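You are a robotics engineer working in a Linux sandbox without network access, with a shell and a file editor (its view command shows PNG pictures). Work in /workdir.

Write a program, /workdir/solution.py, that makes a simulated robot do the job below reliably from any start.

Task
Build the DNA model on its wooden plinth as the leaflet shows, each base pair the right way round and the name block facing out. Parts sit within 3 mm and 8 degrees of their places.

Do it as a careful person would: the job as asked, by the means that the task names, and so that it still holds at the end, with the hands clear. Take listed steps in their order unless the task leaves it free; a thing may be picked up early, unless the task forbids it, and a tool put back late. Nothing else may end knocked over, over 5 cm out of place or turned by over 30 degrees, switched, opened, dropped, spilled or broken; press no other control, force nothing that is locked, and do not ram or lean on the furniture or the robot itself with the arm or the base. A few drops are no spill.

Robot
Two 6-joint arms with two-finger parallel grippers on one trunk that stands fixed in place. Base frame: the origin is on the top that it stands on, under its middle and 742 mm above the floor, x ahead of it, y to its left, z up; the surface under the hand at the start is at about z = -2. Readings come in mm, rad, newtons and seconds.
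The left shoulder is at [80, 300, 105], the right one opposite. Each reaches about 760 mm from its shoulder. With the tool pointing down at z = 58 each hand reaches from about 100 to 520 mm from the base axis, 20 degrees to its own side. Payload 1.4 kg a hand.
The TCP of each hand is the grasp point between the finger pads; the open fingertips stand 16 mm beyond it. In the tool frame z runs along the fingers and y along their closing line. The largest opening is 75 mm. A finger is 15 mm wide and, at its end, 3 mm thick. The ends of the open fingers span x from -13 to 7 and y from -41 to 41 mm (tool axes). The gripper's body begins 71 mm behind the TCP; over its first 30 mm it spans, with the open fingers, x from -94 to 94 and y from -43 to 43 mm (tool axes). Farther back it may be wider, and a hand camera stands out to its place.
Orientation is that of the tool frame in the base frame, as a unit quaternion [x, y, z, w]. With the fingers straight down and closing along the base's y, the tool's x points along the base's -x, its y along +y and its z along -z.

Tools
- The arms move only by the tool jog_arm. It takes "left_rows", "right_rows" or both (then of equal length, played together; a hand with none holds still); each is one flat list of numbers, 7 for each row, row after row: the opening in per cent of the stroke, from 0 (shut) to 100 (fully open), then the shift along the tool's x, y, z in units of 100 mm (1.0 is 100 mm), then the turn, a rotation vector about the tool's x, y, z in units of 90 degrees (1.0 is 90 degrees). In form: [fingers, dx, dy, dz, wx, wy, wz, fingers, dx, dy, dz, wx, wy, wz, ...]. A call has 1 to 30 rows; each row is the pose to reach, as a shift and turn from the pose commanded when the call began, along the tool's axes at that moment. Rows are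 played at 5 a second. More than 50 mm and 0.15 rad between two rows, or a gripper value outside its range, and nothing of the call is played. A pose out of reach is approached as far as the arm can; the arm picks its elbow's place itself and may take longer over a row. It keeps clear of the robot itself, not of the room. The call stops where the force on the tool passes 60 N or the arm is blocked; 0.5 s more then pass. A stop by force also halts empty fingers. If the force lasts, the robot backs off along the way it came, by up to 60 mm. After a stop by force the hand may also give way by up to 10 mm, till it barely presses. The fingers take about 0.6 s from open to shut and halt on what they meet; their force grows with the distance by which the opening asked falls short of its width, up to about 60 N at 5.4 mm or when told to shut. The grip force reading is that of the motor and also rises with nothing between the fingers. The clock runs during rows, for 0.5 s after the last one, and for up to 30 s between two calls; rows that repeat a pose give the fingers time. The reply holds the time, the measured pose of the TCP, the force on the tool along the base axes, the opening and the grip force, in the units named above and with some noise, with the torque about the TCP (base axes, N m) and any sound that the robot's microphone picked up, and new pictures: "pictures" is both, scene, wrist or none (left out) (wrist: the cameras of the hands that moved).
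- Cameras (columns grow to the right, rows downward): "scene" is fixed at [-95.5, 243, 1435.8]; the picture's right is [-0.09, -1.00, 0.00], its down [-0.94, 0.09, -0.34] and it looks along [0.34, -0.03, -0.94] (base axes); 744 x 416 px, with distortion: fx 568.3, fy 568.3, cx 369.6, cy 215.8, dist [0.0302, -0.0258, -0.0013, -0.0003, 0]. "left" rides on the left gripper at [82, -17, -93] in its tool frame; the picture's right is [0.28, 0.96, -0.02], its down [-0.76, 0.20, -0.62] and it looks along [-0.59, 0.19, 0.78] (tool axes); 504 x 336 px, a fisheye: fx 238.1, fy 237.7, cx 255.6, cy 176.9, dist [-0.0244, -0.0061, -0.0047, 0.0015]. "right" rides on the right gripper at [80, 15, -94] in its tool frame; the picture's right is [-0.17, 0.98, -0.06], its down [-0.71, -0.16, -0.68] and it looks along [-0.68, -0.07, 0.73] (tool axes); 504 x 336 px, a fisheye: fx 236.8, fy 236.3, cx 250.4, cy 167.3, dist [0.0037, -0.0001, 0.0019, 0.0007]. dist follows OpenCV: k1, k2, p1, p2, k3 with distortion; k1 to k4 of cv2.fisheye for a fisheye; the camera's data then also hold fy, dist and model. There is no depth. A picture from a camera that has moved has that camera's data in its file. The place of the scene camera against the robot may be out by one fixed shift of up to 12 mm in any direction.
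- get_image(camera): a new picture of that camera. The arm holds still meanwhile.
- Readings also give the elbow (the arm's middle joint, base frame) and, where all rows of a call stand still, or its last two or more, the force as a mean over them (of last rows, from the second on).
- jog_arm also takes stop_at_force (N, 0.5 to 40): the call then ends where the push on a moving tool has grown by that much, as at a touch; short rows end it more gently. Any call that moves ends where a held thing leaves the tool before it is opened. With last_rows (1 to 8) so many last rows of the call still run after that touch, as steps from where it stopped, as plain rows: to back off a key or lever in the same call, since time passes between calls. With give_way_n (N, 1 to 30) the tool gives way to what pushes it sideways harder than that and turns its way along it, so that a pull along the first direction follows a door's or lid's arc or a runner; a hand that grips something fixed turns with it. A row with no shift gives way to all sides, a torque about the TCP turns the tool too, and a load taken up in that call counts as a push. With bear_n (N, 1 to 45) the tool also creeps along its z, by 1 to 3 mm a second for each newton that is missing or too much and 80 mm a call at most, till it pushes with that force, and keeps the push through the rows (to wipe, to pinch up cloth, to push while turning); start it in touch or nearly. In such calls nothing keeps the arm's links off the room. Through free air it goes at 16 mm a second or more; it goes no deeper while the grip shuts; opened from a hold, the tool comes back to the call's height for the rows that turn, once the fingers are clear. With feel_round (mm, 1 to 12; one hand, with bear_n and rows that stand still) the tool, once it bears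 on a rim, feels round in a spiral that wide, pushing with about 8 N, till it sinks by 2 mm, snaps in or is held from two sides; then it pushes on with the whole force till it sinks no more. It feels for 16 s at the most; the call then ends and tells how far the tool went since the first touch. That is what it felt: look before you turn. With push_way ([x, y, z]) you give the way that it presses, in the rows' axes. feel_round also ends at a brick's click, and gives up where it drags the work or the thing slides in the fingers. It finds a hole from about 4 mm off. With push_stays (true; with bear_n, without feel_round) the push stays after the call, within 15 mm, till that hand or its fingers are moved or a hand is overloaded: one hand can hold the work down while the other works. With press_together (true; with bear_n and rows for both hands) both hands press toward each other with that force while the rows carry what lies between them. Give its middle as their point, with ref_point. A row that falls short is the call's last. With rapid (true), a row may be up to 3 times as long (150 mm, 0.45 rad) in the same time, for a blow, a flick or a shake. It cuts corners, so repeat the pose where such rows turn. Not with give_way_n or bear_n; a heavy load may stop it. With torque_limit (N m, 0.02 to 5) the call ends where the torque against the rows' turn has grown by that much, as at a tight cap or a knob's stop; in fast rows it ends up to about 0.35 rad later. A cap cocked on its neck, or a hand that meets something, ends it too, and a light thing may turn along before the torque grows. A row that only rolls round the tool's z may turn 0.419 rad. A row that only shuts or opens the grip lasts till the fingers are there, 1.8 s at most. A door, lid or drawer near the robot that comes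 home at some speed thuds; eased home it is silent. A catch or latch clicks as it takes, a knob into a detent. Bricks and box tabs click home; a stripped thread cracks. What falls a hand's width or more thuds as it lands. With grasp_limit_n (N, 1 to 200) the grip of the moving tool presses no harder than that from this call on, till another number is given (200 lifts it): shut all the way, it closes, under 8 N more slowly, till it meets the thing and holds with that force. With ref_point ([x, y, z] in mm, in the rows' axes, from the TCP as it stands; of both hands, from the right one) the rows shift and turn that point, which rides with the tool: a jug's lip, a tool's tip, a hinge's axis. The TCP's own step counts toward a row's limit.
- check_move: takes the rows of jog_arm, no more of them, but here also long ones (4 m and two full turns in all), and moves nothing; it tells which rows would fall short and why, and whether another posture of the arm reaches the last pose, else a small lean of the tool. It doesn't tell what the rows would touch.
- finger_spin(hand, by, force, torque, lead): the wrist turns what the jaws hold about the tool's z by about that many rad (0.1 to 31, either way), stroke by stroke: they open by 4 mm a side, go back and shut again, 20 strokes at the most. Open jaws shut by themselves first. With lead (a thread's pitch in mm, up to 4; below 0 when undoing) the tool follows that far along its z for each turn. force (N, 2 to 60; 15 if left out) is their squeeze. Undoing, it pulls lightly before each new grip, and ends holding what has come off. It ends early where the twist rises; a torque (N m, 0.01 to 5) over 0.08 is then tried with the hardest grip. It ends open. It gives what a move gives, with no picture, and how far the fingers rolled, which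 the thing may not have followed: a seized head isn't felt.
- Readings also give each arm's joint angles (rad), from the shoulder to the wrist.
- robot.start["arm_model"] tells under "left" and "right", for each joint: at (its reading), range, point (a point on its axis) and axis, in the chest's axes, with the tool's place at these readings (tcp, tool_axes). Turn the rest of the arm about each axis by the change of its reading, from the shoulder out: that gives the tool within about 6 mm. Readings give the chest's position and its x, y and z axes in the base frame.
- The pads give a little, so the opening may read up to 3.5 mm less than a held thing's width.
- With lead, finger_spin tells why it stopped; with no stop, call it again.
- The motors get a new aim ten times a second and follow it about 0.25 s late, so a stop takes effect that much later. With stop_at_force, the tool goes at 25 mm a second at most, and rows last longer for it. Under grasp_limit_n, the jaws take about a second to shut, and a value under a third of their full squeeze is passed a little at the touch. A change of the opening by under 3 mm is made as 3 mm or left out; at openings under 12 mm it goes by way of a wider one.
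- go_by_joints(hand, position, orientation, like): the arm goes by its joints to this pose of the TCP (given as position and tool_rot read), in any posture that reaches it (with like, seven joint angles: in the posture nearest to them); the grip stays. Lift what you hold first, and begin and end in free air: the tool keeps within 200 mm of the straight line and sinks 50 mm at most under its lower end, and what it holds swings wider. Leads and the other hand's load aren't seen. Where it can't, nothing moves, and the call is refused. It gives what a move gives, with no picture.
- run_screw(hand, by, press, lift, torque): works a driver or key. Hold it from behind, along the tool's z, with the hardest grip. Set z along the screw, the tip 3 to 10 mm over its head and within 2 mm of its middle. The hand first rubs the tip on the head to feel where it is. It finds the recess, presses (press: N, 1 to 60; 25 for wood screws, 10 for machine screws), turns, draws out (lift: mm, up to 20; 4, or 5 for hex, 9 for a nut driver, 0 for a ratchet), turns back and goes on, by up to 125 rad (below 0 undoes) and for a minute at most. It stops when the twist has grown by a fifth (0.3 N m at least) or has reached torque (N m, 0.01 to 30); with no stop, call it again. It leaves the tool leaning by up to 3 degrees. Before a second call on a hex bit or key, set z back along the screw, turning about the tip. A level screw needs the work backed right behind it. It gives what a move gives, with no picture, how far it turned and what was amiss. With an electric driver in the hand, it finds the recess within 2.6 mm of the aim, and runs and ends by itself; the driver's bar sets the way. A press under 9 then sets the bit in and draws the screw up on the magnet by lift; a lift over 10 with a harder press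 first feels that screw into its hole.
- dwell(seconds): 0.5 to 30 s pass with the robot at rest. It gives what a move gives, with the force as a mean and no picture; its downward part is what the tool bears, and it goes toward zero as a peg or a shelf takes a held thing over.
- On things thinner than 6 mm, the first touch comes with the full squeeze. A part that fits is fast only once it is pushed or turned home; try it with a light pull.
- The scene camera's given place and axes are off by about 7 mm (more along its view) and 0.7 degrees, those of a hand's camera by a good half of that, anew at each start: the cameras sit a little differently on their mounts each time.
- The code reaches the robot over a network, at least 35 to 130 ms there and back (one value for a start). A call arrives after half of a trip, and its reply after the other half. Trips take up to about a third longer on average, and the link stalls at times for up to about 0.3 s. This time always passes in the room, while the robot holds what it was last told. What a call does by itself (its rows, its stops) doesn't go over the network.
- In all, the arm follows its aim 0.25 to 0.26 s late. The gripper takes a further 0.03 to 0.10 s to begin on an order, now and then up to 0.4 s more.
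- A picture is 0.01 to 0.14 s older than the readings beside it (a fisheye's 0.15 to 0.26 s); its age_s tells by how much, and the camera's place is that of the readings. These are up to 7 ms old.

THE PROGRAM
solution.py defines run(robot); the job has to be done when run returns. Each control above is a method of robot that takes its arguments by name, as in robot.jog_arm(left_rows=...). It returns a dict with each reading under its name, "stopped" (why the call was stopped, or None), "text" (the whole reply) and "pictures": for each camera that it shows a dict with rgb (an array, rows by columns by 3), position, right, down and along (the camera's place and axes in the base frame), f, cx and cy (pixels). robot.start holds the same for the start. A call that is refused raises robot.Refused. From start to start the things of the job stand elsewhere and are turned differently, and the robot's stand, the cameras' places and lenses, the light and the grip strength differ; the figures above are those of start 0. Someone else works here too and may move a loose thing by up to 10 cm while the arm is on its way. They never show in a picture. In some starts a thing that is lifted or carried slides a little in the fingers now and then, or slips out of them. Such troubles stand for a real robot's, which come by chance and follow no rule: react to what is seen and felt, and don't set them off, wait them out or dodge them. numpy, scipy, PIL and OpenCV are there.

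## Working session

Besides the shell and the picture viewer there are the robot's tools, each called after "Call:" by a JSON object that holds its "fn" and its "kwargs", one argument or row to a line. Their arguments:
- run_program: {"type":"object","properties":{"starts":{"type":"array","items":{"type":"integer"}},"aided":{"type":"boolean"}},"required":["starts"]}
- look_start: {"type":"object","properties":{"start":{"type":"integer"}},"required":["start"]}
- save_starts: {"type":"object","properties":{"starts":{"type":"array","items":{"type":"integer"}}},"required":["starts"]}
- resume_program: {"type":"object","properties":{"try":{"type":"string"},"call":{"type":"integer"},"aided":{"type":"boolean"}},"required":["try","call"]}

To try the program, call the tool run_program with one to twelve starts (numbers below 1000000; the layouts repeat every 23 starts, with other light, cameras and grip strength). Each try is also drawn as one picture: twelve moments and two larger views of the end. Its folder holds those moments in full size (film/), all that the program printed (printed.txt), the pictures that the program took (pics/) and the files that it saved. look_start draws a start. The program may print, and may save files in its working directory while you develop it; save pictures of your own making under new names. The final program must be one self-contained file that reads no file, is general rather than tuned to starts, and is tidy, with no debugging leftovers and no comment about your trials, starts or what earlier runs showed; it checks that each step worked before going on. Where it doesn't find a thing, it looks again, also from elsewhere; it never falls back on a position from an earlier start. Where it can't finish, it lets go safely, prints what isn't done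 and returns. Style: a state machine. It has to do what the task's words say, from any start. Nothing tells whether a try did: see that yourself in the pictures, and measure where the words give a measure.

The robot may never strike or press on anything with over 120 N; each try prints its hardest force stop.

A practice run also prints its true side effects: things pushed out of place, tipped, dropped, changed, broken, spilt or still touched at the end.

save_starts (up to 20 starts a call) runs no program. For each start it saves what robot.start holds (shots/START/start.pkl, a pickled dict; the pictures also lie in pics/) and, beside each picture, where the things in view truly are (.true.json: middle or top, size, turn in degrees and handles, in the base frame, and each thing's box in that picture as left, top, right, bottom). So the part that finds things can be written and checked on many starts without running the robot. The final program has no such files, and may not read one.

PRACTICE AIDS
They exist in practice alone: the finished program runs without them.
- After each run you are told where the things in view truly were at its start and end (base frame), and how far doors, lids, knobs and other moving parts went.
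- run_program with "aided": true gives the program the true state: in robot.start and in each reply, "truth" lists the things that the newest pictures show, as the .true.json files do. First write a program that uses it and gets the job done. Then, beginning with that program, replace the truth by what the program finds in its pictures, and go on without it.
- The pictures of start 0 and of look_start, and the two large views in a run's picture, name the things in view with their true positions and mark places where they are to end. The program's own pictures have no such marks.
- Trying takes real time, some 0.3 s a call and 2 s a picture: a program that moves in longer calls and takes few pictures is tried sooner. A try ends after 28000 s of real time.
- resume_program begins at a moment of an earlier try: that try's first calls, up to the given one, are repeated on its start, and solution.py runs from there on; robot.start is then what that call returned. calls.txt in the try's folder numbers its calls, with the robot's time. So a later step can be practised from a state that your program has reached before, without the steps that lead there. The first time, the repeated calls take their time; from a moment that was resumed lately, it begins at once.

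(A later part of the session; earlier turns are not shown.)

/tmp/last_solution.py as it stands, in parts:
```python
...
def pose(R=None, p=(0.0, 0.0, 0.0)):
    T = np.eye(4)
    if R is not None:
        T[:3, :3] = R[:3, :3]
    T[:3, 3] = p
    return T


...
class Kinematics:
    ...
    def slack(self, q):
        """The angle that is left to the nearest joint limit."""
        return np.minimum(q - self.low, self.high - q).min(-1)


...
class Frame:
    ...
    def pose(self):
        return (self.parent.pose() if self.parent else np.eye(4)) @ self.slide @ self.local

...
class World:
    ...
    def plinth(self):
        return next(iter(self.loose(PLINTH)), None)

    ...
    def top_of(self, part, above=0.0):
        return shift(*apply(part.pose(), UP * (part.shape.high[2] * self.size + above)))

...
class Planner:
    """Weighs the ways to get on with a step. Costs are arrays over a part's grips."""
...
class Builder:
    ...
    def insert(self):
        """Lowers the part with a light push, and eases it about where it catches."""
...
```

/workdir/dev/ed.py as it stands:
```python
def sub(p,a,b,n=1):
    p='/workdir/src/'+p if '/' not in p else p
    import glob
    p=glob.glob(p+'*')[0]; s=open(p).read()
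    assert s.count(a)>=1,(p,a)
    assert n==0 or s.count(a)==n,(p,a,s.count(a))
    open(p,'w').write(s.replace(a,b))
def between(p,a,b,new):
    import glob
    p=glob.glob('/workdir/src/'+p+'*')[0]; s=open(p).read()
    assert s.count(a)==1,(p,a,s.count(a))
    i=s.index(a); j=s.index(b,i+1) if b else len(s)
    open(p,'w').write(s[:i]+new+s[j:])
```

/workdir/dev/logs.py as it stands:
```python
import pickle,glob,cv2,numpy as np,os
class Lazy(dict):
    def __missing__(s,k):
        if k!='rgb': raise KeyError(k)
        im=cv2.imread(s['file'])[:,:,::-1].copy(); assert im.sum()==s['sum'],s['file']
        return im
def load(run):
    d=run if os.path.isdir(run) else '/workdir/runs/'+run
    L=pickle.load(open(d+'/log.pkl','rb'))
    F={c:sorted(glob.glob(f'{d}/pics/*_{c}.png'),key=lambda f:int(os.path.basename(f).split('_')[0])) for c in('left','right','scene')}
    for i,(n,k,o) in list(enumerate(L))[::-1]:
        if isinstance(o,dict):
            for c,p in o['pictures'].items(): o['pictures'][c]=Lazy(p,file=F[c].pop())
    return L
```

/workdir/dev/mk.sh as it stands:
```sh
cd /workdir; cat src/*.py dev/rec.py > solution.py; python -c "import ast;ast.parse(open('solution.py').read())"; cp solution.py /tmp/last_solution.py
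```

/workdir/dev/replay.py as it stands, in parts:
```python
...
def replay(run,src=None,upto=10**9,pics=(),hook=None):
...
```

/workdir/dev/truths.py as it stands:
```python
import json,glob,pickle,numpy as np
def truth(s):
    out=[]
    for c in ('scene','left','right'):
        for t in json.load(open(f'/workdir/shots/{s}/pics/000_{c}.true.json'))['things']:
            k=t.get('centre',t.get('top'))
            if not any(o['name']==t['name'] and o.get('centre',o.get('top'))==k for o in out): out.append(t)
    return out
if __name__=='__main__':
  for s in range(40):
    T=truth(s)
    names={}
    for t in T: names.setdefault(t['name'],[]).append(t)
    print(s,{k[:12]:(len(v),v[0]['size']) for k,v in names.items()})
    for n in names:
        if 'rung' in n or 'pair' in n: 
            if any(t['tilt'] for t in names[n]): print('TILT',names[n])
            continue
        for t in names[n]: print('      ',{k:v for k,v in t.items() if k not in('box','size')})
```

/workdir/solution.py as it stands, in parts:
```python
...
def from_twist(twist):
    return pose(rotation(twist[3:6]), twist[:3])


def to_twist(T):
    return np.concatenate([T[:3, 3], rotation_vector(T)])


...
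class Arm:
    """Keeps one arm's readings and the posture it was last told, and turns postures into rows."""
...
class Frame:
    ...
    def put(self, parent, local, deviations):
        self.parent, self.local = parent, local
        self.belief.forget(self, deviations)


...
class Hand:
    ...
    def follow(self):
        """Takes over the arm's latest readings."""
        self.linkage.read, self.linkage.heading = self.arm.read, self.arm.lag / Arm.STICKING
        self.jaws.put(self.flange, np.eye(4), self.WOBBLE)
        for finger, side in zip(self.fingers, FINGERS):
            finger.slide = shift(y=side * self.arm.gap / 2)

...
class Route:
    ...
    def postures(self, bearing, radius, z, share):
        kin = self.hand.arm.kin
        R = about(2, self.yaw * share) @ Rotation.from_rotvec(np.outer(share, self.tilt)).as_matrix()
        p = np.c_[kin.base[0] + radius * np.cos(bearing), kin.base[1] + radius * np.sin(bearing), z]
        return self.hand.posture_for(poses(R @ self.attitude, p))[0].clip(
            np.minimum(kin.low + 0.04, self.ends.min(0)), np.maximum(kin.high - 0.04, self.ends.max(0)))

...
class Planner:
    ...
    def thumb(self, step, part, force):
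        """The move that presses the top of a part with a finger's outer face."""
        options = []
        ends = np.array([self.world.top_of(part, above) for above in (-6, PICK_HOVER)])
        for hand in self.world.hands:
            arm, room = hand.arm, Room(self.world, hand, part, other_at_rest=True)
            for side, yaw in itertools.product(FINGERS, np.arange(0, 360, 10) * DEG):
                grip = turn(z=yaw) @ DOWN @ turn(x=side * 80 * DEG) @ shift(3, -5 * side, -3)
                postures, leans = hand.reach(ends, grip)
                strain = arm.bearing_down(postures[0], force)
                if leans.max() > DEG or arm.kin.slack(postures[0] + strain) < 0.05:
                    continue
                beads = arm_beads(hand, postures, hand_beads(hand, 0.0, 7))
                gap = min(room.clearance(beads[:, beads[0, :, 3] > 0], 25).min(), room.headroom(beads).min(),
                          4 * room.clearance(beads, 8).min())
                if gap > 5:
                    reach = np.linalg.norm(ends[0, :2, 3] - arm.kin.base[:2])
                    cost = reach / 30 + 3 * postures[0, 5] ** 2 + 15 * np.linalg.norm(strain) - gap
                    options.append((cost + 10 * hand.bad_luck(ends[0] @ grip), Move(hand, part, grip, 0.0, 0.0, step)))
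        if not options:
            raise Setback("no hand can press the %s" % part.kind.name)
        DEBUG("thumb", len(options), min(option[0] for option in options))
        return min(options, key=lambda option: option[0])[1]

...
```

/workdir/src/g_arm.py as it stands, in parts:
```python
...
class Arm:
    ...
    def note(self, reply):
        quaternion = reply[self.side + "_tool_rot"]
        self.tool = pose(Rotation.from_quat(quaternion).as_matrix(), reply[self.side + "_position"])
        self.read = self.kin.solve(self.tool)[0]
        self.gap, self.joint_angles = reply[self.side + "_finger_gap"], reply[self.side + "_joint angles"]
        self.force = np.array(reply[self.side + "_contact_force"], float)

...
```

View /workdir/view/a.png

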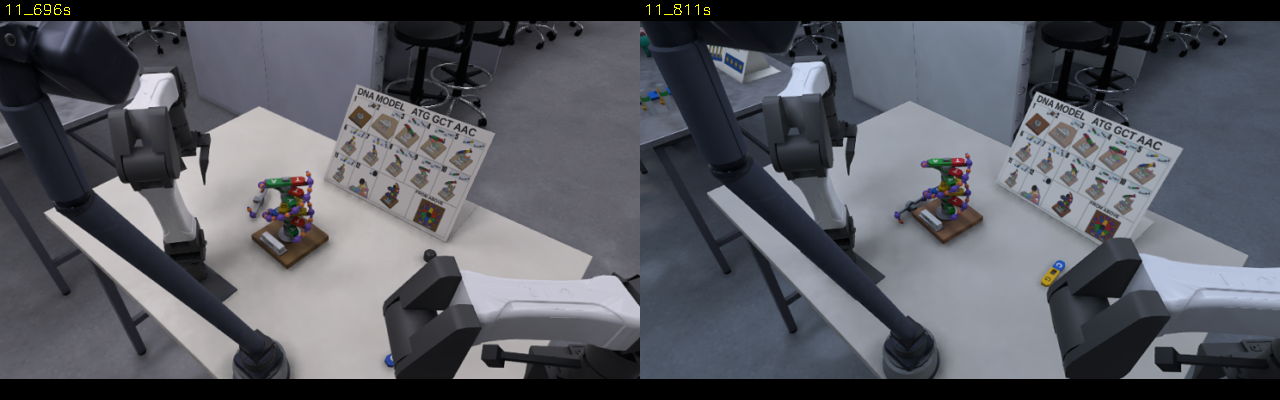

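View /workdir/view/b.png

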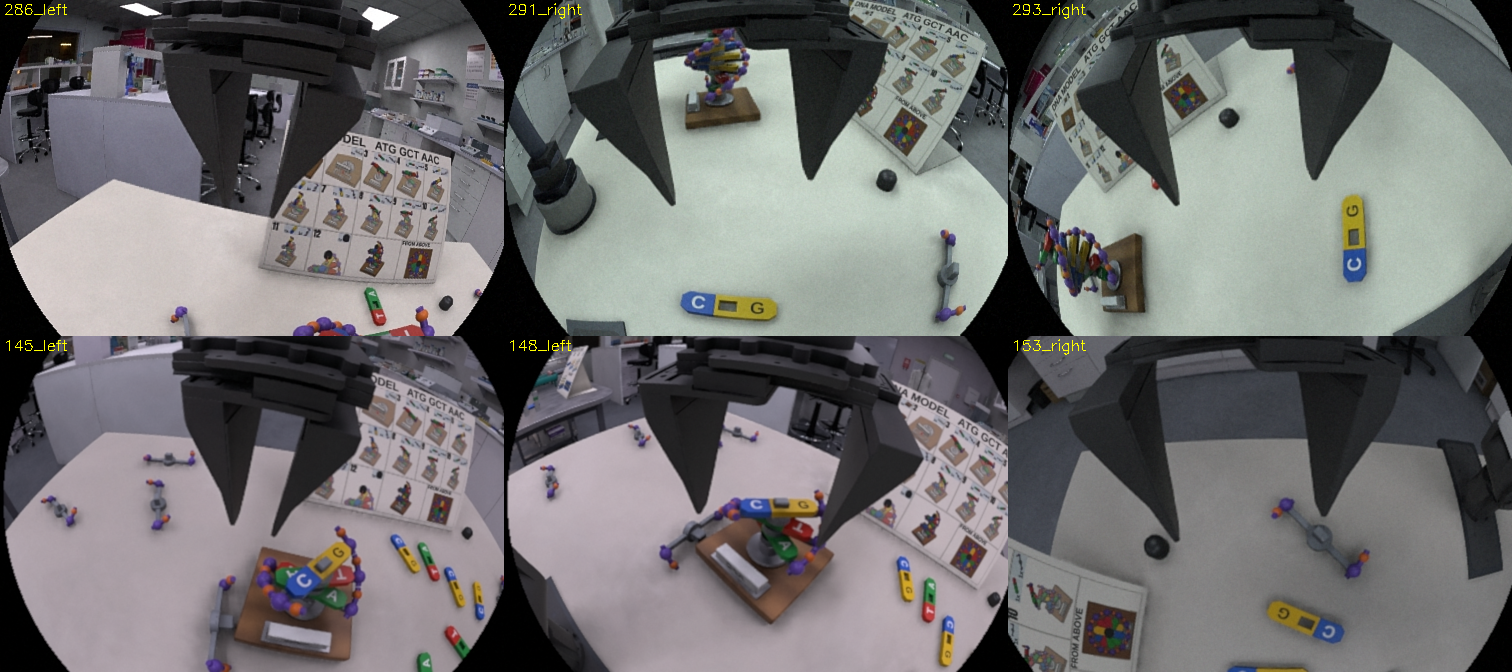

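```bash
cd /workdir
cat dev/replay.py dev/rp.py; for s in 65 66 67 51; do echo == $s; grep -B5 -A2 -E "Setback: (name block does|the jaws did|the rung and its|base pair 7)" runs/022_start$s/trace.txt | cut -c1-140; done
```

```text
# replay.py RUN [solution file] [-p call call ...]: feeds a try's replies to the program again
import os
os.environ['OMP_NUM_THREADS']=os.environ['OPENBLAS_NUM_THREADS']='1'
import sys
sys.path.insert(0,'/workdir/dev')
from logs import load
import numpy as np,cv2
class End(BaseException): pass
class Replay:
    class Refused(Exception): pass
    def __init__(s,L,upto=10**9): s.L=L; s.i=0; s.start=L[0][2]; s.upto=upto; s.last=s.start; s.log=[0]; s.warned=False
    def __getattr__(s,n):
        def f(**k):
            if n=='check_move' and (s.i+1>=len(s.L) or s.L[s.i+1][0]!=n): return {'text':''}
            s.i+=1
            if s.i>=len(s.L) or s.i>s.upto: raise End
            n0,k0,o=s.L[s.i]; s.log.append(0)
            if n0!=n or set(k)-{'like'}!=set(k0)-{'like'}: print('DIVERGED at',s.i,n,list(k),n0,list(k0)); raise End
            if isinstance(o,str): raise s.Refused(o)
            s.last=o if 'clock' in o else s.last; return o
        return f
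def replay(run,src=None,upto=10**9,pics=(),hook=None):
    d=run if os.path.isdir(run) else '/workdir/runs/'+run
    src=src or d+'/solution.py'
    if not os.path.exists(src): src='/workdir/solution.py'
    G={'__name__':'sol'}; exec(compile(open(src).read(),src,'exec'),G)
    R=G['REC']=Replay(load(d),upto); G['LOOKS']=looks={}
    init=G['Look'].__init__
    def spy(self,*a,**k):
        init(self,*a,**k); G['W']=self.world
        if R.i in pics: looks.setdefault(R.i,[]).append(self)
        if hook: hook(G,R,self)
    G['Look'].__init__=spy
    try: G.get('_run',G['run'])(R)
    except End: pass
    return G
if __name__=='__main__':
    a=sys.argv[1:]; pics=[]
    if '-p' in a: pics=list(map(int,a[a.index('-p')+1:])); a=a[:a.index('-p')]
    if pics and not os.environ.get('V'): sys.stdout=open('/dev/null','w')
    G=replay(a[0],a[1] if a[1:] else None,max(pics) if pics else 10**9,pics)
    if pics:
        s=open('/workdir/dev/lib.py').read(); exec(s[s.index('def draw'):],G)
        G['sheet']([G['draw'](l,float(os.environ.get('SC',1.5))) for k in pics for l in G['LOOKS'].get(k,[])],int(os.environ.get('COLS',2)))
# rp.py RUN upto: replay with the current solution
import sys; sys.path.insert(0,'/workdir/dev')
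from replay import *
replay(sys.argv[1],'/workdir/solution.py',int(sys.argv[2]))
== 65
  [19] align [-0.43 -0.6   8.3 ] [-0.35 -0.45 -0.04] F [0.8 0.2 0.5] q 0.91/112 0.94/575
  [20] align [ 0.34 -0.43  7.93] [-0.18 -0.38  0.16] F [0.1 0.5 0.5] q 0.89/97 0.94/581
  [22] insert -3.00 [ 0.46 -0.54  0.69] [-0.12  0.2   0.05] F [ 0.2 -1.   3.6] q 0.91/87 0.94/622
  [24] slid name block 0.82 0.93 [-1.37 -0.72  2.13] [0.81 1.01 0.08] 
  [24] released [-1.26 -0.66  2.48] [0.31 1.35 0.16] [ -1.26 -55.91] F [ 0.1  0.2 -0.6] q 0.93/79 0.92/557
Setback: name block does not sit right
  [26] direct cost 1.85 ideal 1.04 
[26] t=64 MOVE left name block [219. 248.  19.] -> name block w 16.7 lean 5
== 66
  [203] released [0.6  0.15 0.29] [ 0.08  0.31 -0.06] [ 1.01 -0.25] F [-0.3  0.2 -0.3] q 0.80/148 0.88/116
  [203] direct cost 3.82 ideal 0.09 
[203] t=432 MOVE right rung [299. 184.  -8.] -> rung 7 w 15.4 lean -25
  [205] approach [ 2.97 -2.84 38.16] F [-2.  -1.3 -1.1] q 0.92/322 -!
  [206] approach [-0.79  1.09 -1.33] F [ 1.9  2.1 -0.5] q 0.88/326 -!
Setback: the jaws did not shut on the rung
  [209] ADD rung [285. 205.  -8.] 0.03 
  [209] LOSE rung [299. 184.  -8.] 50 
== 67
  [272] released [-0.27  0.26  0.16] [-0.08  0.44 -0.36] [0.46 0.05] F [-0.7  0.3 -0.8] q 0.89/143 0.80/128
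  [272] direct cost 6.86 ideal 0.38 
[272] t=592 MOVE right rung [ 396. -260.   -6.] -> rung 9 w 16.9 lean -45
  [276] approach [-0.11 -4.07 32.62] F [-0.6  0.5 -0.1] q 0.87/325 -!
  [277] approach [-0.43  1.64  0.13] F [0.5 0.  0. ] q 0.87/318 -!
Setback: the rung and its place do not show as they should
  [291] direct cost 1.89 ideal 0.38 
[291] t=629 MOVE left rung [260.  -1.  -6.] -> rung 9 w 10.6 lean -20
== 51
  [250] align [ 0.37 -0.14 13.76] [ 0.18 -0.71 -0.11] F [-1.   2.1 -1.8] q 0.76/127 0.77/106
  [252] insert -0.89 [-1.39 -0.45 -0.43] [-0.12  0.7   0.34] F [ 1.1 -1.6  0.6] q 0.76/127 0.77/106
  [253] insert -3.00 [-1.41 -0.21  0.09] [-0.28  1.04 -0.06] F [-0.4 -1.1  2.1] q 0.92/48 0.95/68
  [255] slid A-T pair 0.89 0.98 [-3.5  -0.65 -0.77] [ 0.17  0.99 -0.94] 
  [255] released [-3.01 -0.6  -0.89] [ 0.22  1.   -0.86] [2.78 1.37] F [-0.9  0.6 -1. ] q 0.98/94 0.89/106
Setback: base pair 7 does not sit right
  [257] direct cost 14.45 ideal 7.85 
[257] t=522 MOVE left A-T pair [ 224. -234.  152.] -> base pair 7 w 20.4 lean -45
```

```bash
cd /workdir && cat src/d_view.py; sed -n '/^def lettering/,$p' src/j_leaflet.py; grep -n "^def \|^[A-Z_]* =" src/j_leaflet.py src/a_geometry.py
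```

```text
# ---------------------------------------------------------------------------
# Pictures, and fitting the models' edges to them
# ---------------------------------------------------------------------------


class Picture:
    """One hand-camera picture with its fisheye lens, balanced on the table's white."""

    def __init__(self, data):
        self.focal = np.array([data["f"], data.get("fy", data["f"])])
        self.centre = np.array([data["cx"], data["cy"]])
        self.distortion = np.asarray(data["dist"], float)
        self.raw = np.asarray(data["rgb"], np.float32)
        self.size = np.array(self.raw.shape[1::-1])
        u, _, vt = np.linalg.svd(np.c_[data["right"], data["down"], data["along"]])
        self.read_pose = pose(u @ vt, data["position"])
        self.rgb = None

    def _bent(self, angle):
        return angle * np.polyval(np.r_[self.distortion[::-1], 1.0], angle ** 2)

    def pixels(self, points):
        r = np.maximum(np.hypot(points[..., 0], points[..., 1]), 1e-9)
        stretch = self._bent(np.arctan2(r, points[..., 2]).clip(0, 1.5)) / r
        return points[..., :2] * stretch[..., None] * self.focal + self.centre

    def rays(self, pixels):
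        flat = (np.asarray(pixels, float) - self.centre) / self.focal
        grid = np.linspace(0, 1.5, 400)
        angle = np.interp(np.linalg.norm(flat, axis=-1), self._bent(grid), grid)[..., None]
        return np.concatenate([unit(flat) * np.sin(angle), np.cos(angle)], axis=-1)

    def inside(self, pixels, margin=4):
        """Whether pixels lie within the frame and within the lens's round field."""
        framed = ((pixels >= margin) & (pixels <= self.size - 1 - margin)).all(-1)
        return framed & (np.linalg.norm(pixels - self.centre, axis=-1) < 0.49 * self.size[0] - margin)

    def sample(self, pixels):
        grid = pixels.astype(np.float32)
        return cv2.remap(self.rgb, grid[..., 0], grid[..., 1], cv2.INTER_CUBIC,
                         borderMode=cv2.BORDER_REPLICATE)

    def balance(self, camera, white):
        """Takes the bright, colourless stretch of the near table as white, if it shows."""
        pixels = np.mgrid[0:self.size[0]:6, 0:self.size[1]:6].reshape(2, -1).T
        steep = (self.rays(pixels) @ camera[2, :3] < -0.45) & self.inside(pixels)
        colours = self.raw[pixels[steep, 1], pixels[steep, 0]]
        colours = colours[colours.min(1) > 0.62 * colours.max(1)]
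        if len(colours) > 20:
            low, high = np.percentile(colours.sum(1), (72, 96))
            bright = colours[(colours.sum(1) >= low) & (colours.sum(1) <= high)]
            white = np.maximum(np.median(bright, axis=0), 20.0)
        self.rgb = self.raw / white.astype(np.float32)
        return white

    def colour_masks(self):
        """For each material, the pixels that could show it."""
        hue, saturation, value = cv2.split(
            cv2.cvtColor(cv2.GaussianBlur(self.rgb, (0, 0), 0.7), cv2.COLOR_RGB2HSV))
        coloured = (saturation > 0.3) & (saturation * value > 0.09)
        hues = {RED: (335, 372), ORANGE: (0, 34), YELLOW: (32, 72), GREEN: (85, 170), BLUE: (200, 243),
                PURPLE: (240, 300)}
        masks = {material: coloured & ((hue - low) % 360 < high - low)
                 for material, (low, high) in hues.items()}
        masks[WOOD] = (saturation > 0.18) & (saturation * value > 0.07) & (np.abs(hue - 25) < 21)
        smooth = cv2.GaussianBlur(value, (0, 0), 1.0)
        around = cv2.morphologyEx(smooth, cv2.MORPH_CLOSE, np.ones((61, 61), np.uint8))
        masks[STEEL] = ~coloured
        masks[GREY] = ~coloured & (value > 0.2 * around) & (value < 0.75 * around)
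        masks[TABLE] = ~coloured & (smooth > 0.7 * around) & (smooth > 0.5)
        masks[BLACK] = ~coloured & (value < 0.42 * around) & (around > 0.55)
        return masks


def trace(scene, rays):
    """What rays from the camera meet in a scene of (shape, pose in the camera, size) entries."""
    depth, entry = np.full(len(rays), np.inf), np.full(len(rays), -1)
    solid, material = np.full(len(rays), -1), np.full(len(rays), TABLE)
    normal = np.zeros((len(rays), 3))
    for number, (shape, T, size) in enumerate(scene):
        near = np.flatnonzero(T[:3, 3] @ T[:3, 3] - (rays @ T[:3, 3]) ** 2 < (shape.reach * size) ** 2)
        if not len(near):
            continue
        ray, far, which, facing = shape.cast(inverse(T)[:3, 3] / size, rays[near] @ T[:3, :3])
        nearer = far * size < depth[near[ray]]
        ray = near[ray[nearer]]
        depth[ray], entry[ray], solid[ray] = far[nearer] * size, number, which[nearer]
        material[ray], normal[ray] = shape.material[which[nearer]], facing[nearer] @ T[:3, :3].T
    return depth, entry, solid, material, normal


class Outline:
    """The edge points of one scene entry that should show, and the colour step across each."""

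    def __init__(self, picture, scene, number, up, least_step=0.2):
        shape, T, size = scene[number]
        points, ways, solids = shape.contour(inverse(T)[:3, 3] / size)
        seen = apply(T, points * size)
        pixels = picture.pixels(seen)
        framed = np.flatnonzero(picture.inside(pixels))
        cells = np.floor(pixels[framed] / 2.0) @ (1, 1000) + solids[framed] * 1e6
        keep = framed[np.unique(cells, return_index=True)[1]]
        points, seen, pixels, solids = points[keep], seen[keep], pixels[keep], solids[keep]
        across = unit(picture.pixels(seen + 0.1 * ways[keep] @ T[:3, :3].T) - pixels)[:, ::-1] * (1, -1)
        probes = pixels + np.array([0.0, -0.4, 0.4, -2.0, 2.0])[:, None, None] * across
        depth, entry, solid, material, normal = (
            a.reshape(5, len(points), *a.shape[1:])
            for a in trace(scene, picture.rays(probes.reshape(-1, 2))))
        far, upward = np.linalg.norm(seen, axis=1), normal @ up
        # The upright faces of the plinth's steel fittings mirror its wood.
        material[(material == STEEL) & (upward < 0.3)] = WOOD
        shade = np.where(entry < 0, 1.0, 0.62 + 0.38 * upward.clip(-0.3))
        colour = PAINT[material] * shade[..., None]
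        step, wide_step = colour[2] - colour[1], colour[4] - colour[3]
        # Of two pale faces either may look lighter; only grey plastic is never lighter than the table.
        pale = (np.isin(material, (WHITE, TABLE, STEEL, GREY)).all(0)
                & ((entry[1] != entry[2]) | ((normal[1] * normal[2]).sum(1) < 0.8)))
        either_way = pale & (material == WHITE).any(0)
        step[either_way] = wide_step[either_way] = 0.35
        good = ((depth[0] > far - 1.5) & (depth[1:3].min(0) > far - 8.0)
                & ((entry[1:3] == number) & (solid[1:3] == solids)).any(0)
                & (material != UNKNOWN).all(0) & (material[1:3] == material[3:5]).all(0)
                & (np.linalg.norm([step, wide_step], axis=2) > least_step).all(0))
        self.points, self.across, self.step = points[good] * size, across[good], wide_step[good]
        self.pale, self.either_way = pale[good], either_way[good]
        self.pixels_per_mm = picture.focal[0] / far[good]
        # A top seen at a glancing angle shows the room's sheen rather than its own colour.
        glancing = ((entry >= 0) & (upward > 0.98))[1:3].any(0) & (seen @ up > -0.3 * far)
        self.trust = (np.select([pale, material[1] == material[2]], [0.4, 0.25], 1.0) * (1 - 0.7 * glancing))[good]
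        self.solids = solids[good]  # DEBUG

    def _probe(self):
        """Weights that turn a colour difference into a share of the expected step."""
        probe = self.step - 0.6 * self.step.mean(1, keepdims=True)
        return probe / (probe * self.step).sum(1, keepdims=True)

    def hunt(self, picture, T, covariance):
        """The twist, of many drawn from the covariance, that lays most points on their edges."""
        chance = np.random.default_rng(0)
        some = chance.permutation(len(self.points))[:80]
        points, across, probe = self.points[some], self.across[some], self._probe()[some]
        best = mean = np.zeros(6)
        for reach in (3.5, 3.0, 2.5, 2.0, 1.5):
            twists = np.vstack([best, chance.multivariate_normal(mean, covariance, 300)])
            turns = Rotation.from_rotvec(twists[:, 3:]).as_matrix()
            pixels = picture.pixels(apply(T, points @ turns.transpose(0, 2, 1) + twists[:, None, :3]))
            step = picture.sample(pixels + reach * across) - picture.sample(pixels - reach * across)
            step = (step * probe).sum(2)
            score = np.where(self.either_way[some], np.abs(step), step).clip(0, 0.6) @ self.trust[some]
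            elite = twists[np.argsort(-score)[:20]]
            best, mean, covariance = elite[0], elite[:8].mean(0), np.cov(elite.T) + 0.05 * covariance
        return best

    def search(self, picture, T, span):
        """Where each edge point shows within span pixels, and how clearly, from 0 to 1."""
        pixels = picture.pixels(apply(T, self.points))
        offsets = np.arange(-span - 3.5, span + 3.51, 0.5)
        line = pixels[:, None] + offsets[:, None] * self.across[:, None]
        stretch = np.where(self.pale, 2.0, 0.6) * self.pixels_per_mm
        along = self.across[:, None, ::-1] * (1, -1) * stretch.clip(0.8)[:, None, None]
        colours = np.mean([picture.sample(line + share * along) for share in np.linspace(-1, 1, 5)], axis=0)
        profile = np.einsum("nkc,nc->nk", colours, self._probe())
        slope = (profile[:, 4:] - profile[:, :-4] + profile[:, 3:-1] - profile[:, 1:-3]) / 3
        slope[self.either_way] = np.abs(slope[self.either_way])
        # A faint edge stands out from the soft shadows around it by being sharp.
        slope[self.pale] = 2.5 * white_tophat(slope[self.pale], size=(1, 13))
        peak, before, after = slope[:, 5:-5], slope[:, 4:-6], slope[:, 6:-4]
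        offsets = offsets[7:-7]
        score = np.minimum(peak, 0.4) * (1 - 0.5 * (offsets / (span + 0.5)) ** 2)
        score = np.where((peak >= before) & (peak > after), score, 0.0)
        rows, best = np.arange(len(pixels)), score.argmax(1)
        peak, before, after = peak[rows, best], before[rows, best], after[rows, best]
        fine = 0.25 * (after - before) / np.maximum(2 * peak - before - after, 1e-6)
        clarity = (score[rows, best] > 0) * (peak > 0.09) * np.minimum(peak / 0.2, 1.0)
        return pixels + (offsets[best] + fine.clip(-0.5, 0.5))[:, None] * self.across, clarity

    def misfit(self, picture, T, targets):
        """Each point's distance from its edge in pixels, and its slope by a twist of the body."""
        seen = apply(T, self.points)
        nudged = picture.pixels(seen + 0.01 * np.vstack([np.zeros(3), T[:3, :3].T])[:, None])
        off = ((nudged - targets) * self.across).sum(2)
        slope = (off[1:] - off[0]).T / 0.01
        return off[0], np.hstack([slope, np.cross(self.points, slope)])


class Fit:
    """A body's pose in the camera, fitted to the picture from a guess with a known covariance."""

    EDGE_NOISE = 0.35
    FEWEST_POINTS = 14

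    def __init__(self, picture, scene, number, up, covariance, hunt=False):
        scene = list(scene)
        shape, guess, self.size = scene[number]
        self.pose, self.quality, self.count = guess, 0.0, 0
        stiffness = np.linalg.inv(covariance)
        for spans in ((), (3, 2), (2,)) if hunt else ((4, 3, 2), (2,)):
            scene[number] = (shape, self.pose, self.size)
            self.outline = outline = Outline(picture, scene, number, up)
            if len(outline.points) < self.FEWEST_POINTS:
                return
            if not spans:
                self.pose = guess @ from_twist(outline.hunt(picture, guess, covariance))
            for span in spans:
                targets, clarity = outline.search(picture, self.pose, span)
                for width in (0.6 * span, 0.3 * span):
                    off, slope = outline.misfit(picture, self.pose, targets)
                    weight = clarity * outline.trust / (1 + (off / width) ** 2) ** 2 / width ** 2
                    drift = to_twist(inverse(guess) @ self.pose)
                    twist = np.linalg.solve((slope.T * weight) @ slope + stiffness,
                                            -(slope.T * weight) @ off - stiffness @ drift)
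                    self.pose = self.pose @ from_twist(twist)
        off, slope = outline.misfit(picture, self.pose, targets)
        weight = clarity * outline.trust / (1 + (off / 0.6) ** 2) ** 2
        # Neighbouring points share their errors, so many of them count for only a few.
        weight /= self.EDGE_NOISE ** 2 * max(1.0, weight.sum() / 25)
        self.information, self.pull = (slope.T * weight) @ slope, -(slope.T * weight) @ off
        self.covariance = np.linalg.inv(self.information + stiffness)
        self.matched = (clarity > 0) & (np.abs(off) < 0.7 + 0.3 * outline.pixels_per_mm)
        self.count = len(off)
        self.quality = self.matched @ outline.trust / outline.trust.sum()

    def turned(self, yaw):
        """The same fit for a body that looks alike after this turn about its z."""
        twin, change = copy.copy(self), adjoint(turn(z=yaw))
        twin.pose, twin.pull = self.pose @ turn(z=yaw), change.T @ self.pull
        twin.information = change.T @ self.information @ change
        twin.covariance = change.T @ self.covariance @ change
        return twin


def lettering(look, block):
    """The long side (-1 or 1) that the block turns to the camera, and whether the name is on it.

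    The answer is None where the picture leaves a doubt.
    """
    def strokes(shade, blur):
        shade = cv2.GaussianBlur(shade.astype(np.float32), (0, 0), blur)
        return shade - cv2.blur(shade, (13, 1))

    eye = apply(inverse(block.pose()), look.hand.camera.pose()[:3, 3])
    side = np.sign(eye[1])
    x, z = np.meshgrid(-side * np.arange(-22, 22, 0.5), np.arange(18.5, 3.5, -0.5))
    pixels, shown = look.shown(block, np.c_[x.ravel(), np.full(x.size, side * BLOCK.shape.high[1]), z.ravel()])
    face = strokes(np.log(look.picture.sample(pixels.reshape(*x.shape, 2)).mean(2).clip(0.02)), 1.2)
    name = strokes(cv2.polylines(np.ones((20, 70)), [np.array(line) for line in NAME], False, 0, 2), 1.9)
    match = (cv2.matchTemplate(face, name, cv2.TM_CCOEFF_NORMED).clip(0)
             * cv2.matchTemplate(face, name, cv2.TM_CCOEFF)).max() / (name ** 2).sum()
    plain_to_see = shown.mean() > 0.8 and abs(eye[1]) * 190 ** 2 > 0.25 * np.linalg.norm(eye) ** 3
    DEBUG("lettering", side, float(match), shown.mean(), eye)
    return side, True if match > 0.15 else False if match < 0.05 and plain_to_see else None


def slot_in(look, cap):
    """The turn of the slot in the cap's underside, and how well a dark slot matches the picture."""
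    T, size = inverse(look.hand.camera.pose()) @ cap.pose(), look.world.size
    grid = np.mgrid[-26:26.1:0.5, -26:26.1:0.5, 0:1][..., 0].transpose(1, 2, 0)
    shade = look.picture.sample(look.picture.pixels(apply(T, grid * size))).mean(2)
    shade = cv2.GaussianBlur(shade.astype(float), (0, 0), 1.2)
    face = grid[26:-26, 26:-26]
    disc = (np.linalg.norm(face, axis=2) < 12.5) / (np.linalg.norm(face, axis=2) < 12.5).sum()
    variance = cv2.filter2D(shade ** 2, -1, disc) - cv2.filter2D(shade, -1, disc) ** 2
    matches = {}
    for yaw in np.arange(-90, 90, 2) * DEG:
        outside = ((np.abs(face @ about(2, yaw))[..., :2] - (8.3, 5.4)).max(2) / 0.8).clip(-1, 1)
        pattern = outside - (outside * disc).sum()
        match = cv2.filter2D(shade, -1, pattern * disc) / np.sqrt((pattern ** 2 * disc).sum() * (variance + 1e-5))
        matches[yaw] = match[26:-26, 26:-26].max()
    return max(matches.items(), key=lambda item: item[1])


src/j_leaflet.py:5:BOARD_LEAN = 30 * DEG
src/j_leaflet.py:6:BOARD = Shape([(np.array(rectangle(0, 190, -200, 200, 0) + rectangle(143, 150, -200, 200, 250)), WHITE)])
src/j_leaflet.py:8:DRAWINGS = np.array([(152, 216), (74, 209), (-2, 206), (-75, 202), (-150, 198), (154, 117), (78, 115),
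src/j_leaflet.py:12:def colourfulness(rgb):
src/j_leaflet.py:16:def find_leaflet(world, looks):
src/j_leaflet.py:43:def block_guesses(world, looks):
src/j_leaflet.py:79:def find_block(world, looks, ruled_out):
src/j_leaflet.py:96:NAME = ([(8, 1), (8, 18), (16, 18), (21, 13), (21, 6), (16, 1), (8, 1)], [(27, 18), (27, 1), (39, 18), (39, 1)],
src/j_leaflet.py:100:def lettering(look, block):
src/j_leaflet.py:122:def slot_in(look, cap):
src/a_geometry.py:16:DEG = np.pi / 180
src/a_geometry.py:17:UP = np.array([0.0, 0.0, 1.0])
src/a_geometry.py:20:def unit(v):
src/a_geometry.py:24:def wrap(angle, period=2 * np.pi):
src/a_geometry.py:28:def rotation(vector):
src/a_geometry.py:32:def rotation_vector(R):
src/a_geometry.py:40:def pose(R=None, p=(0.0, 0.0, 0.0)):
src/a_geometry.py:48:def shift(x=0.0, y=0.0, z=0.0):
src/a_geometry.py:52:def turn(x=0.0, y=0.0, z=0.0):
src/a_geometry.py:56:def inverse(T):
src/a_geometry.py:60:def apply(T, points):
src/a_geometry.py:66:def from_twist(twist):
src/a_geometry.py:70:def to_twist(T):
src/a_geometry.py:74:def adjoint(T):
src/a_geometry.py:83:def yaw_of(T):
src/a_geometry.py:87:def tilt_of(T):
```

```bash
cd /workdir && cat > /tmp/t1.py <<'E'
import sys,io; sys.path.insert(0,'/workdir/dev')
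from replay import *
so=sys.stdout; sys.stdout=io.StringIO()
def hook(G,R,look):
    if R.i>=396:
        B=G['BUILDER']; m=B.move; h=m.hand; a=h.arm
        print(R.i,a.side,(h.jaws.pose()@G['inverse'](m.grip)-B.world.top_of(m.part))[:3,3],'q',a.read,'aim-read',(a.aim-a.read)*1000,'slack',a.kin.slack(a.read).round(2),file=so)
G=replay('runs/022_start51',upto=408,hook=hook,pics=(398,402))
L=load('runs/022_start51')
for i in range(396,403): print(i,L[i][0],*[L[i][2].get(s+'_position') for s in('left','right')],file=so)
s=open('/workdir/dev/lib.py').read(); exec(s[s.index('def draw'):],G)
G['sheet']([G['draw'](l,1.4) for k in (398,402) for l in G['LOOKS'].get(k,[])],2)
E
(python /tmp/t1.py; cp view/a.png view/b.png) & sleep 45; python - <<'E'
import sys; sys.path.insert(0,'dev')
from logs import *
L=load('022_start67'); print([(i,n[:3],list(L[i][2]['pictures'])) for i,(n,k,o) in enumerate(L) if 277<i<292])
E
wait; V=1 SC=1.4 python dev/replay.py runs/022_start67 -p 281 282 283 | tail -4 | cut -c1-150
```

```text
[(278, 'jog', []), (279, 'jog', []), (280, 'che', []), (281, 'jog', ['right']), (282, 'che', []), (283, 'jog', ['right']), (284, 'che', []), (285, 'jog', ['right']), (286, 'jog', ['right']), (287, 'che', []), (288, 'jog', ['right']), (289, 'jog', []), (290, 'jog', []), (291, 'jog', ['right'])]
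397 right [ 6.84 -0.02 35.61] q [-0.69 -0.93  2.16  1.16 -1.27  0.8 ] aim-read [ 12.12  -5.97  12.1  -19.2  -11.77  22.52] slack 0.26
398 right [ 3.09  1.4  12.48] q [-0.75 -0.93  2.26  1.22 -1.36  0.66] aim-read [ 2.16  0.52  2.73 -4.72 -1.35 -0.03] slack 0.17
402 right [ 4.5   4.13 23.55] q [-0.69 -0.96  2.22  1.13 -1.29  0.78] aim-read [  3.82  -0.33   0.9  -11.71   2.61  11.88] slack 0.25
403 right [ 3.25  0.46 10.95] q [-0.76 -0.91  2.24  1.27 -1.35  0.61] aim-read [-0.8  -4.15  7.05 -6.17 -1.23  7.4 ] slack 0.18
407 right [ 5.21  3.28 22.61] q [-0.69 -0.95  2.22  1.14 -1.29  0.78] aim-read [ 2.57 -6.87 -4.89 -5.05  4.49  3.65] slack 0.24
408 right [ 2.68  1.47 11.24] q [-0.75 -0.93  2.25  1.25 -1.34  0.63] aim-read [ -9.76  10.19  -0.76  22.18  -6.7  -32.35] slack 0.19
396 check_move None None
397 jog_arm [169.0, 429.4, 157.8] [233.7, -225.8, 258.2]
398 jog_arm [169.0, 429.4, 157.8] [226.3, -224.9, 235.5]
399 jog_arm [169.0, 429.4, 157.8] [221.9, -224.5, 228.2]
400 jog_arm [169.0, 429.4, 157.8] [222.6, -226.5, 222.5]
401 jog_arm [169.0, 429.4, 157.8] [222.5, -225.6, 226.8]
402 jog_arm [169.0, 429.4, 157.8] [230.3, -221.9, 245.5]
  [272] direct cost 6.86 ideal 0.38 
[272] t=592 MOVE right rung [ 396. -260.   -6.] -> rung 9 w 16.9 lean -45
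  [276] approach [-0.11 -4.07 32.62] F [-0.6  0.5 -0.1] q 0.87/325 -!
  [277] approach [-0.43  1.64  0.13] F [0.5 0.  0. ] q 0.87/318 -!
```

View /workdir/view/b.png

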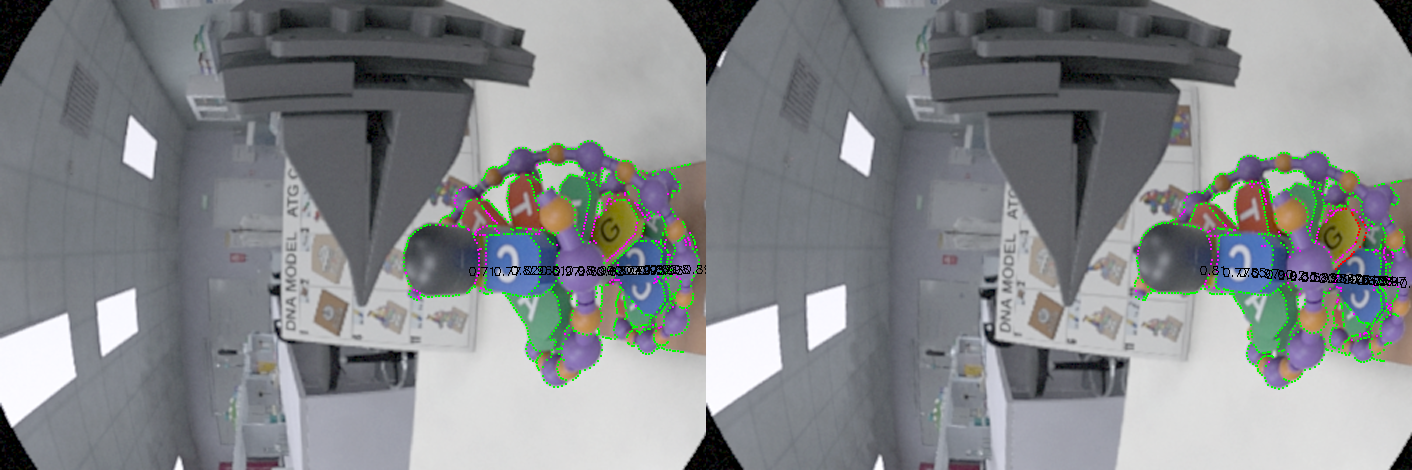

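View /workdir/view/a.png

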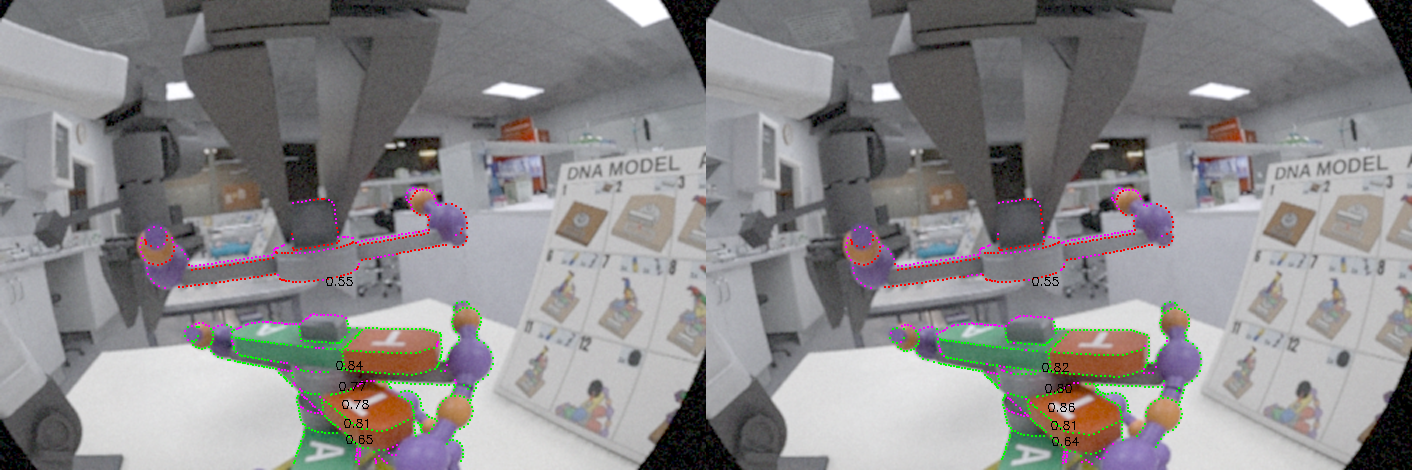

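```bash
cd /workdir && cat > /tmp/t1.py <<'E'
import sys,io; sys.path.insert(0,'/workdir/dev')
from replay import *
so=sys.stdout; sys.stdout=io.StringIO(); A=[]
def hook(G,R,look):
    h=look.hand; t=G['to_twist'](h.jaws.local); A.append(t)
    if R.i>=int(sys.argv[2]) or np.abs(t[:3]).max()>2.2:
        print(R.i,h.arm.side,t[:3],t[3:]*57.3,'q',h.arm.read,'plinth',look.world.plinth.pose()[:2,3],file=so)
G=replay(sys.argv[1],upto=408,hook=hook)
print(np.std(A,0)*(1,1,1,57,57,57),*[h.linkage.values.reshape(3,6)*57.3 for h in G['W'].hands],sep='\n',file=so)
E
python /tmp/t1.py runs/022_start51 392 > /tmp/o1 & python /tmp/t1.py runs/022_start67 355 > /tmp/o2; wait; cat /tmp/o1 /tmp/o2
```

```text
393 right [ 0.21  0.05 -0.05] [-0.1  -0.09  0.06] q [ 0.45 -0.41  1.52  1.73  0.2   0.51] plinth [ 223.21 -230.68]
395 right [-0.02  0.4  -0.01] [ 0.08  0.1  -0.03] q [ 0.43 -0.48  1.47  1.72  0.18  0.5 ] plinth [ 223.21 -230.77]
397 right [-0.77  2.76  5.76] [ 0.32 -1.08 -0.48] q [-0.69 -0.93  2.16  1.16 -1.27  0.8 ] plinth [ 223.27 -230.99]
398 right [-2.51  3.41  7.83] [ 0.27 -0.9  -0.22] q [-0.75 -0.93  2.26  1.22 -1.36  0.66] plinth [ 223.18 -231.12]
402 right [-0.89  3.79  5.44] [-0.1  -0.91 -0.4 ] q [-0.69 -0.96  2.22  1.13 -1.29  0.78] plinth [ 223.1  -231.14]
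403 right [-2.31  3.05  7.62] [ 0.23 -0.77 -0.38] q [-0.76 -0.91  2.24  1.27 -1.35  0.61] plinth [ 222.99 -231.18]
407 right [-0.75  3.82  5.14] [-0.11 -0.77 -0.48] q [-0.69 -0.95  2.22  1.14 -1.29  0.78] plinth [ 222.91 -231.2 ]
408 right [-2.3   3.14  6.86] [ 0.16 -0.7  -0.34] q [-0.75 -0.93  2.25  1.25 -1.34  0.63] plinth [ 222.81 -231.24]
[0.4  0.64 1.17 0.1  0.18 0.11]
[[ 0.15  0.14 -0.04 -4.04  1.81  1.52]
 [-0.11  0.   -0.01 -0.   -0.04 -0.  ]
 [ 0.    0.51  0.16  0.36  0.    0.  ]]
[[-0.15  0.11 -0.67 -1.8  -1.3   0.53]
 [-0.12  0.   -0.01 -0.03 -0.03 -0.03]
 [ 0.    0.52  0.39 -0.18  0.    0.  ]]
356 left [ 0.15 -0.31  0.1 ] [ 0.02  0.   -0.03] q [-0.42 -0.09  1.08  1.74 -0.08 -0.24] plinth [303.65 190.61]
358 left [-0.05 -0.8   1.23] [-0.19 -0.01  0.13] q [ 0.24 -0.26  1.73  1.13  1.36 -0.54] plinth [303.42 190.84]
359 left [-0.1  -0.76  0.89] [-0.25 -0.06  0.09] q [ 0.26 -0.26  1.85  1.07  1.38 -0.5 ] plinth [303.32 190.87]
363 left [-0.16 -0.02  1.01] [-0.15 -0.01  0.1 ] q [ 0.25 -0.26  1.8   1.1   1.37 -0.52] plinth [303.22 190.93]
365 left [ 0.14  0.59 -1.61] [-0.16 -0.14 -0.1 ] q [-0.2  -0.71  1.48  1.68  0.09  0.97] plinth [303.5  190.57]
369 right [-0.42  0.56 -0.65] [ 0.14  0.08 -0.13] q [ 1.07  0.26  1.    1.6  -0.46 -0.98] plinth [303.64 190.65]
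[0.27 0.32 0.3  0.07 0.09 0.07]
[[-0.07 -0.62  0.35 -1.81 -0.81 -1.46]
 [-0.11 -0.01 -0.   -0.02 -0.03 -0.  ]
 [ 0.    0.69  0.28  0.17  0.    0.  ]]
[[ 0.23  0.42  0.42 -1.09  0.88 -2.48]
 [-0.11 -0.02 -0.   -0.   -0.05 -0.05]
 [ 0.    0.57  0.17  0.44  0.    0.  ]]
```

```bash
cd /workdir && python - <<'E'
import sys; sys.path.insert(0,'dev')
from ed import *
sub('d_view','''        # A top seen at a glancing angle shows the room's sheen rather than its own colour.
        glancing = ((entry >= 0) & (upward > 0.98))[1:3].any(0) & (seen @ up > -0.3 * far)
''','''        # To a level view, tops show the room's sheen, and grey is lost against the room behind it.
        unsure = ((entry >= 0) & (upward > 0.98))[1:3].any(0) | (material[1:3] <= GREY).all(0)
        glancing = unsure & (seen @ up > -0.3 * far)
''')
sub('h_world','''        """Takes over the arm's latest readings."""
        self.linkage.read, self.linkage.heading = self.arm.read, self.arm.lag / Arm.STICKING
        self.jaws.put(self.flange, np.eye(4), self.WOBBLE)
''','''        """Takes over the arm's latest readings. An error beyond the usual wobble lasts over short moves."""
        error = to_twist(self.jaws.local) * np.exp(-np.sum((self.arm.read - self.linkage.read) ** 2))
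        error *= (np.abs(error) > 4 * self.WOBBLE).any()
        self.jaws.put(self.flange, from_twist(error), self.WOBBLE + 0.3 * np.abs(error))
        self.linkage.read, self.linkage.heading = self.arm.read, self.arm.lag / Arm.STICKING
''')
sub('l_plan','''                    cost = reach / 30 + 3 * postures[0, 5] ** 2 + 15 * np.linalg.norm(strain) - gap
''','''                    cost = reach / 30 + 3 * postures[0, 5] ** 2 + 15 * np.linalg.norm(strain) - gap
                    cost += 20 * max(-0.5 - postures[0, 1], 0)
''')
E
sh dev/mk.sh;  V=1 SC=1.4 python dev/replay.py runs/022_start67 solution.py -p 281 | tail -2 | cut -c1-150 & python dev/rp.py runs/022_start51 402 | tail -3; wait
```

```text
  [123] align [-0.79  0.12 11.26] [ 0.01  0.12 -0.11] F [ 1.6 -0.8  0.8] q 0.81/197 0.90/97
DIVERGED at 125 jog_arm ['left_rows'] jog_arm ['pictures', 'left_rows']
  [218] approach [-1.29  1.24  0.93] F [ 0.6 -0.9  1. ] q 0.80/334 -!
  [223] align [-0.89  0.16 11.65] [ 0.03  0.03 -0.03] F [ 0.3 -0.6  0.2] q 0.86/299 0.85/156
DIVERGED at 224 jog_arm ['right_rows'] jog_arm ['pictures', 'right_rows']Traceback (most recent call last):
  File "/workdir/dev/replay.py", line 44, in <module>
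    G['sheet']([G['draw'](l,float(os.environ.get('SC',1.5))) for k in pics for l in G['LOOKS'].get(k,[])],int(os.environ.get('COLS',2)))
    ~~~~~~~~~~^^^^^^^^^^^^^^^^^^^^^^^^^^^^^^^^^^^^^^^^^^^^^^^^^^^^^^^^^^^^^^^^^^^^^^^^^^^^^^^^^^^^^^^^^^^^^^^^^^^^^^^^^^^^^^^^^^^^^^^^^^
  File "<string>", line 18, in sheet
    return _nx.concatenate(arrs, 0, dtype=dtype, casting=casting)
           ~~~~~~~~~~~~~~~^^^^^^^^^^^^^^^^^^^^^^^^^^^^^^^^^^^^^^^
ValueError: need at least one array to concatenate
```

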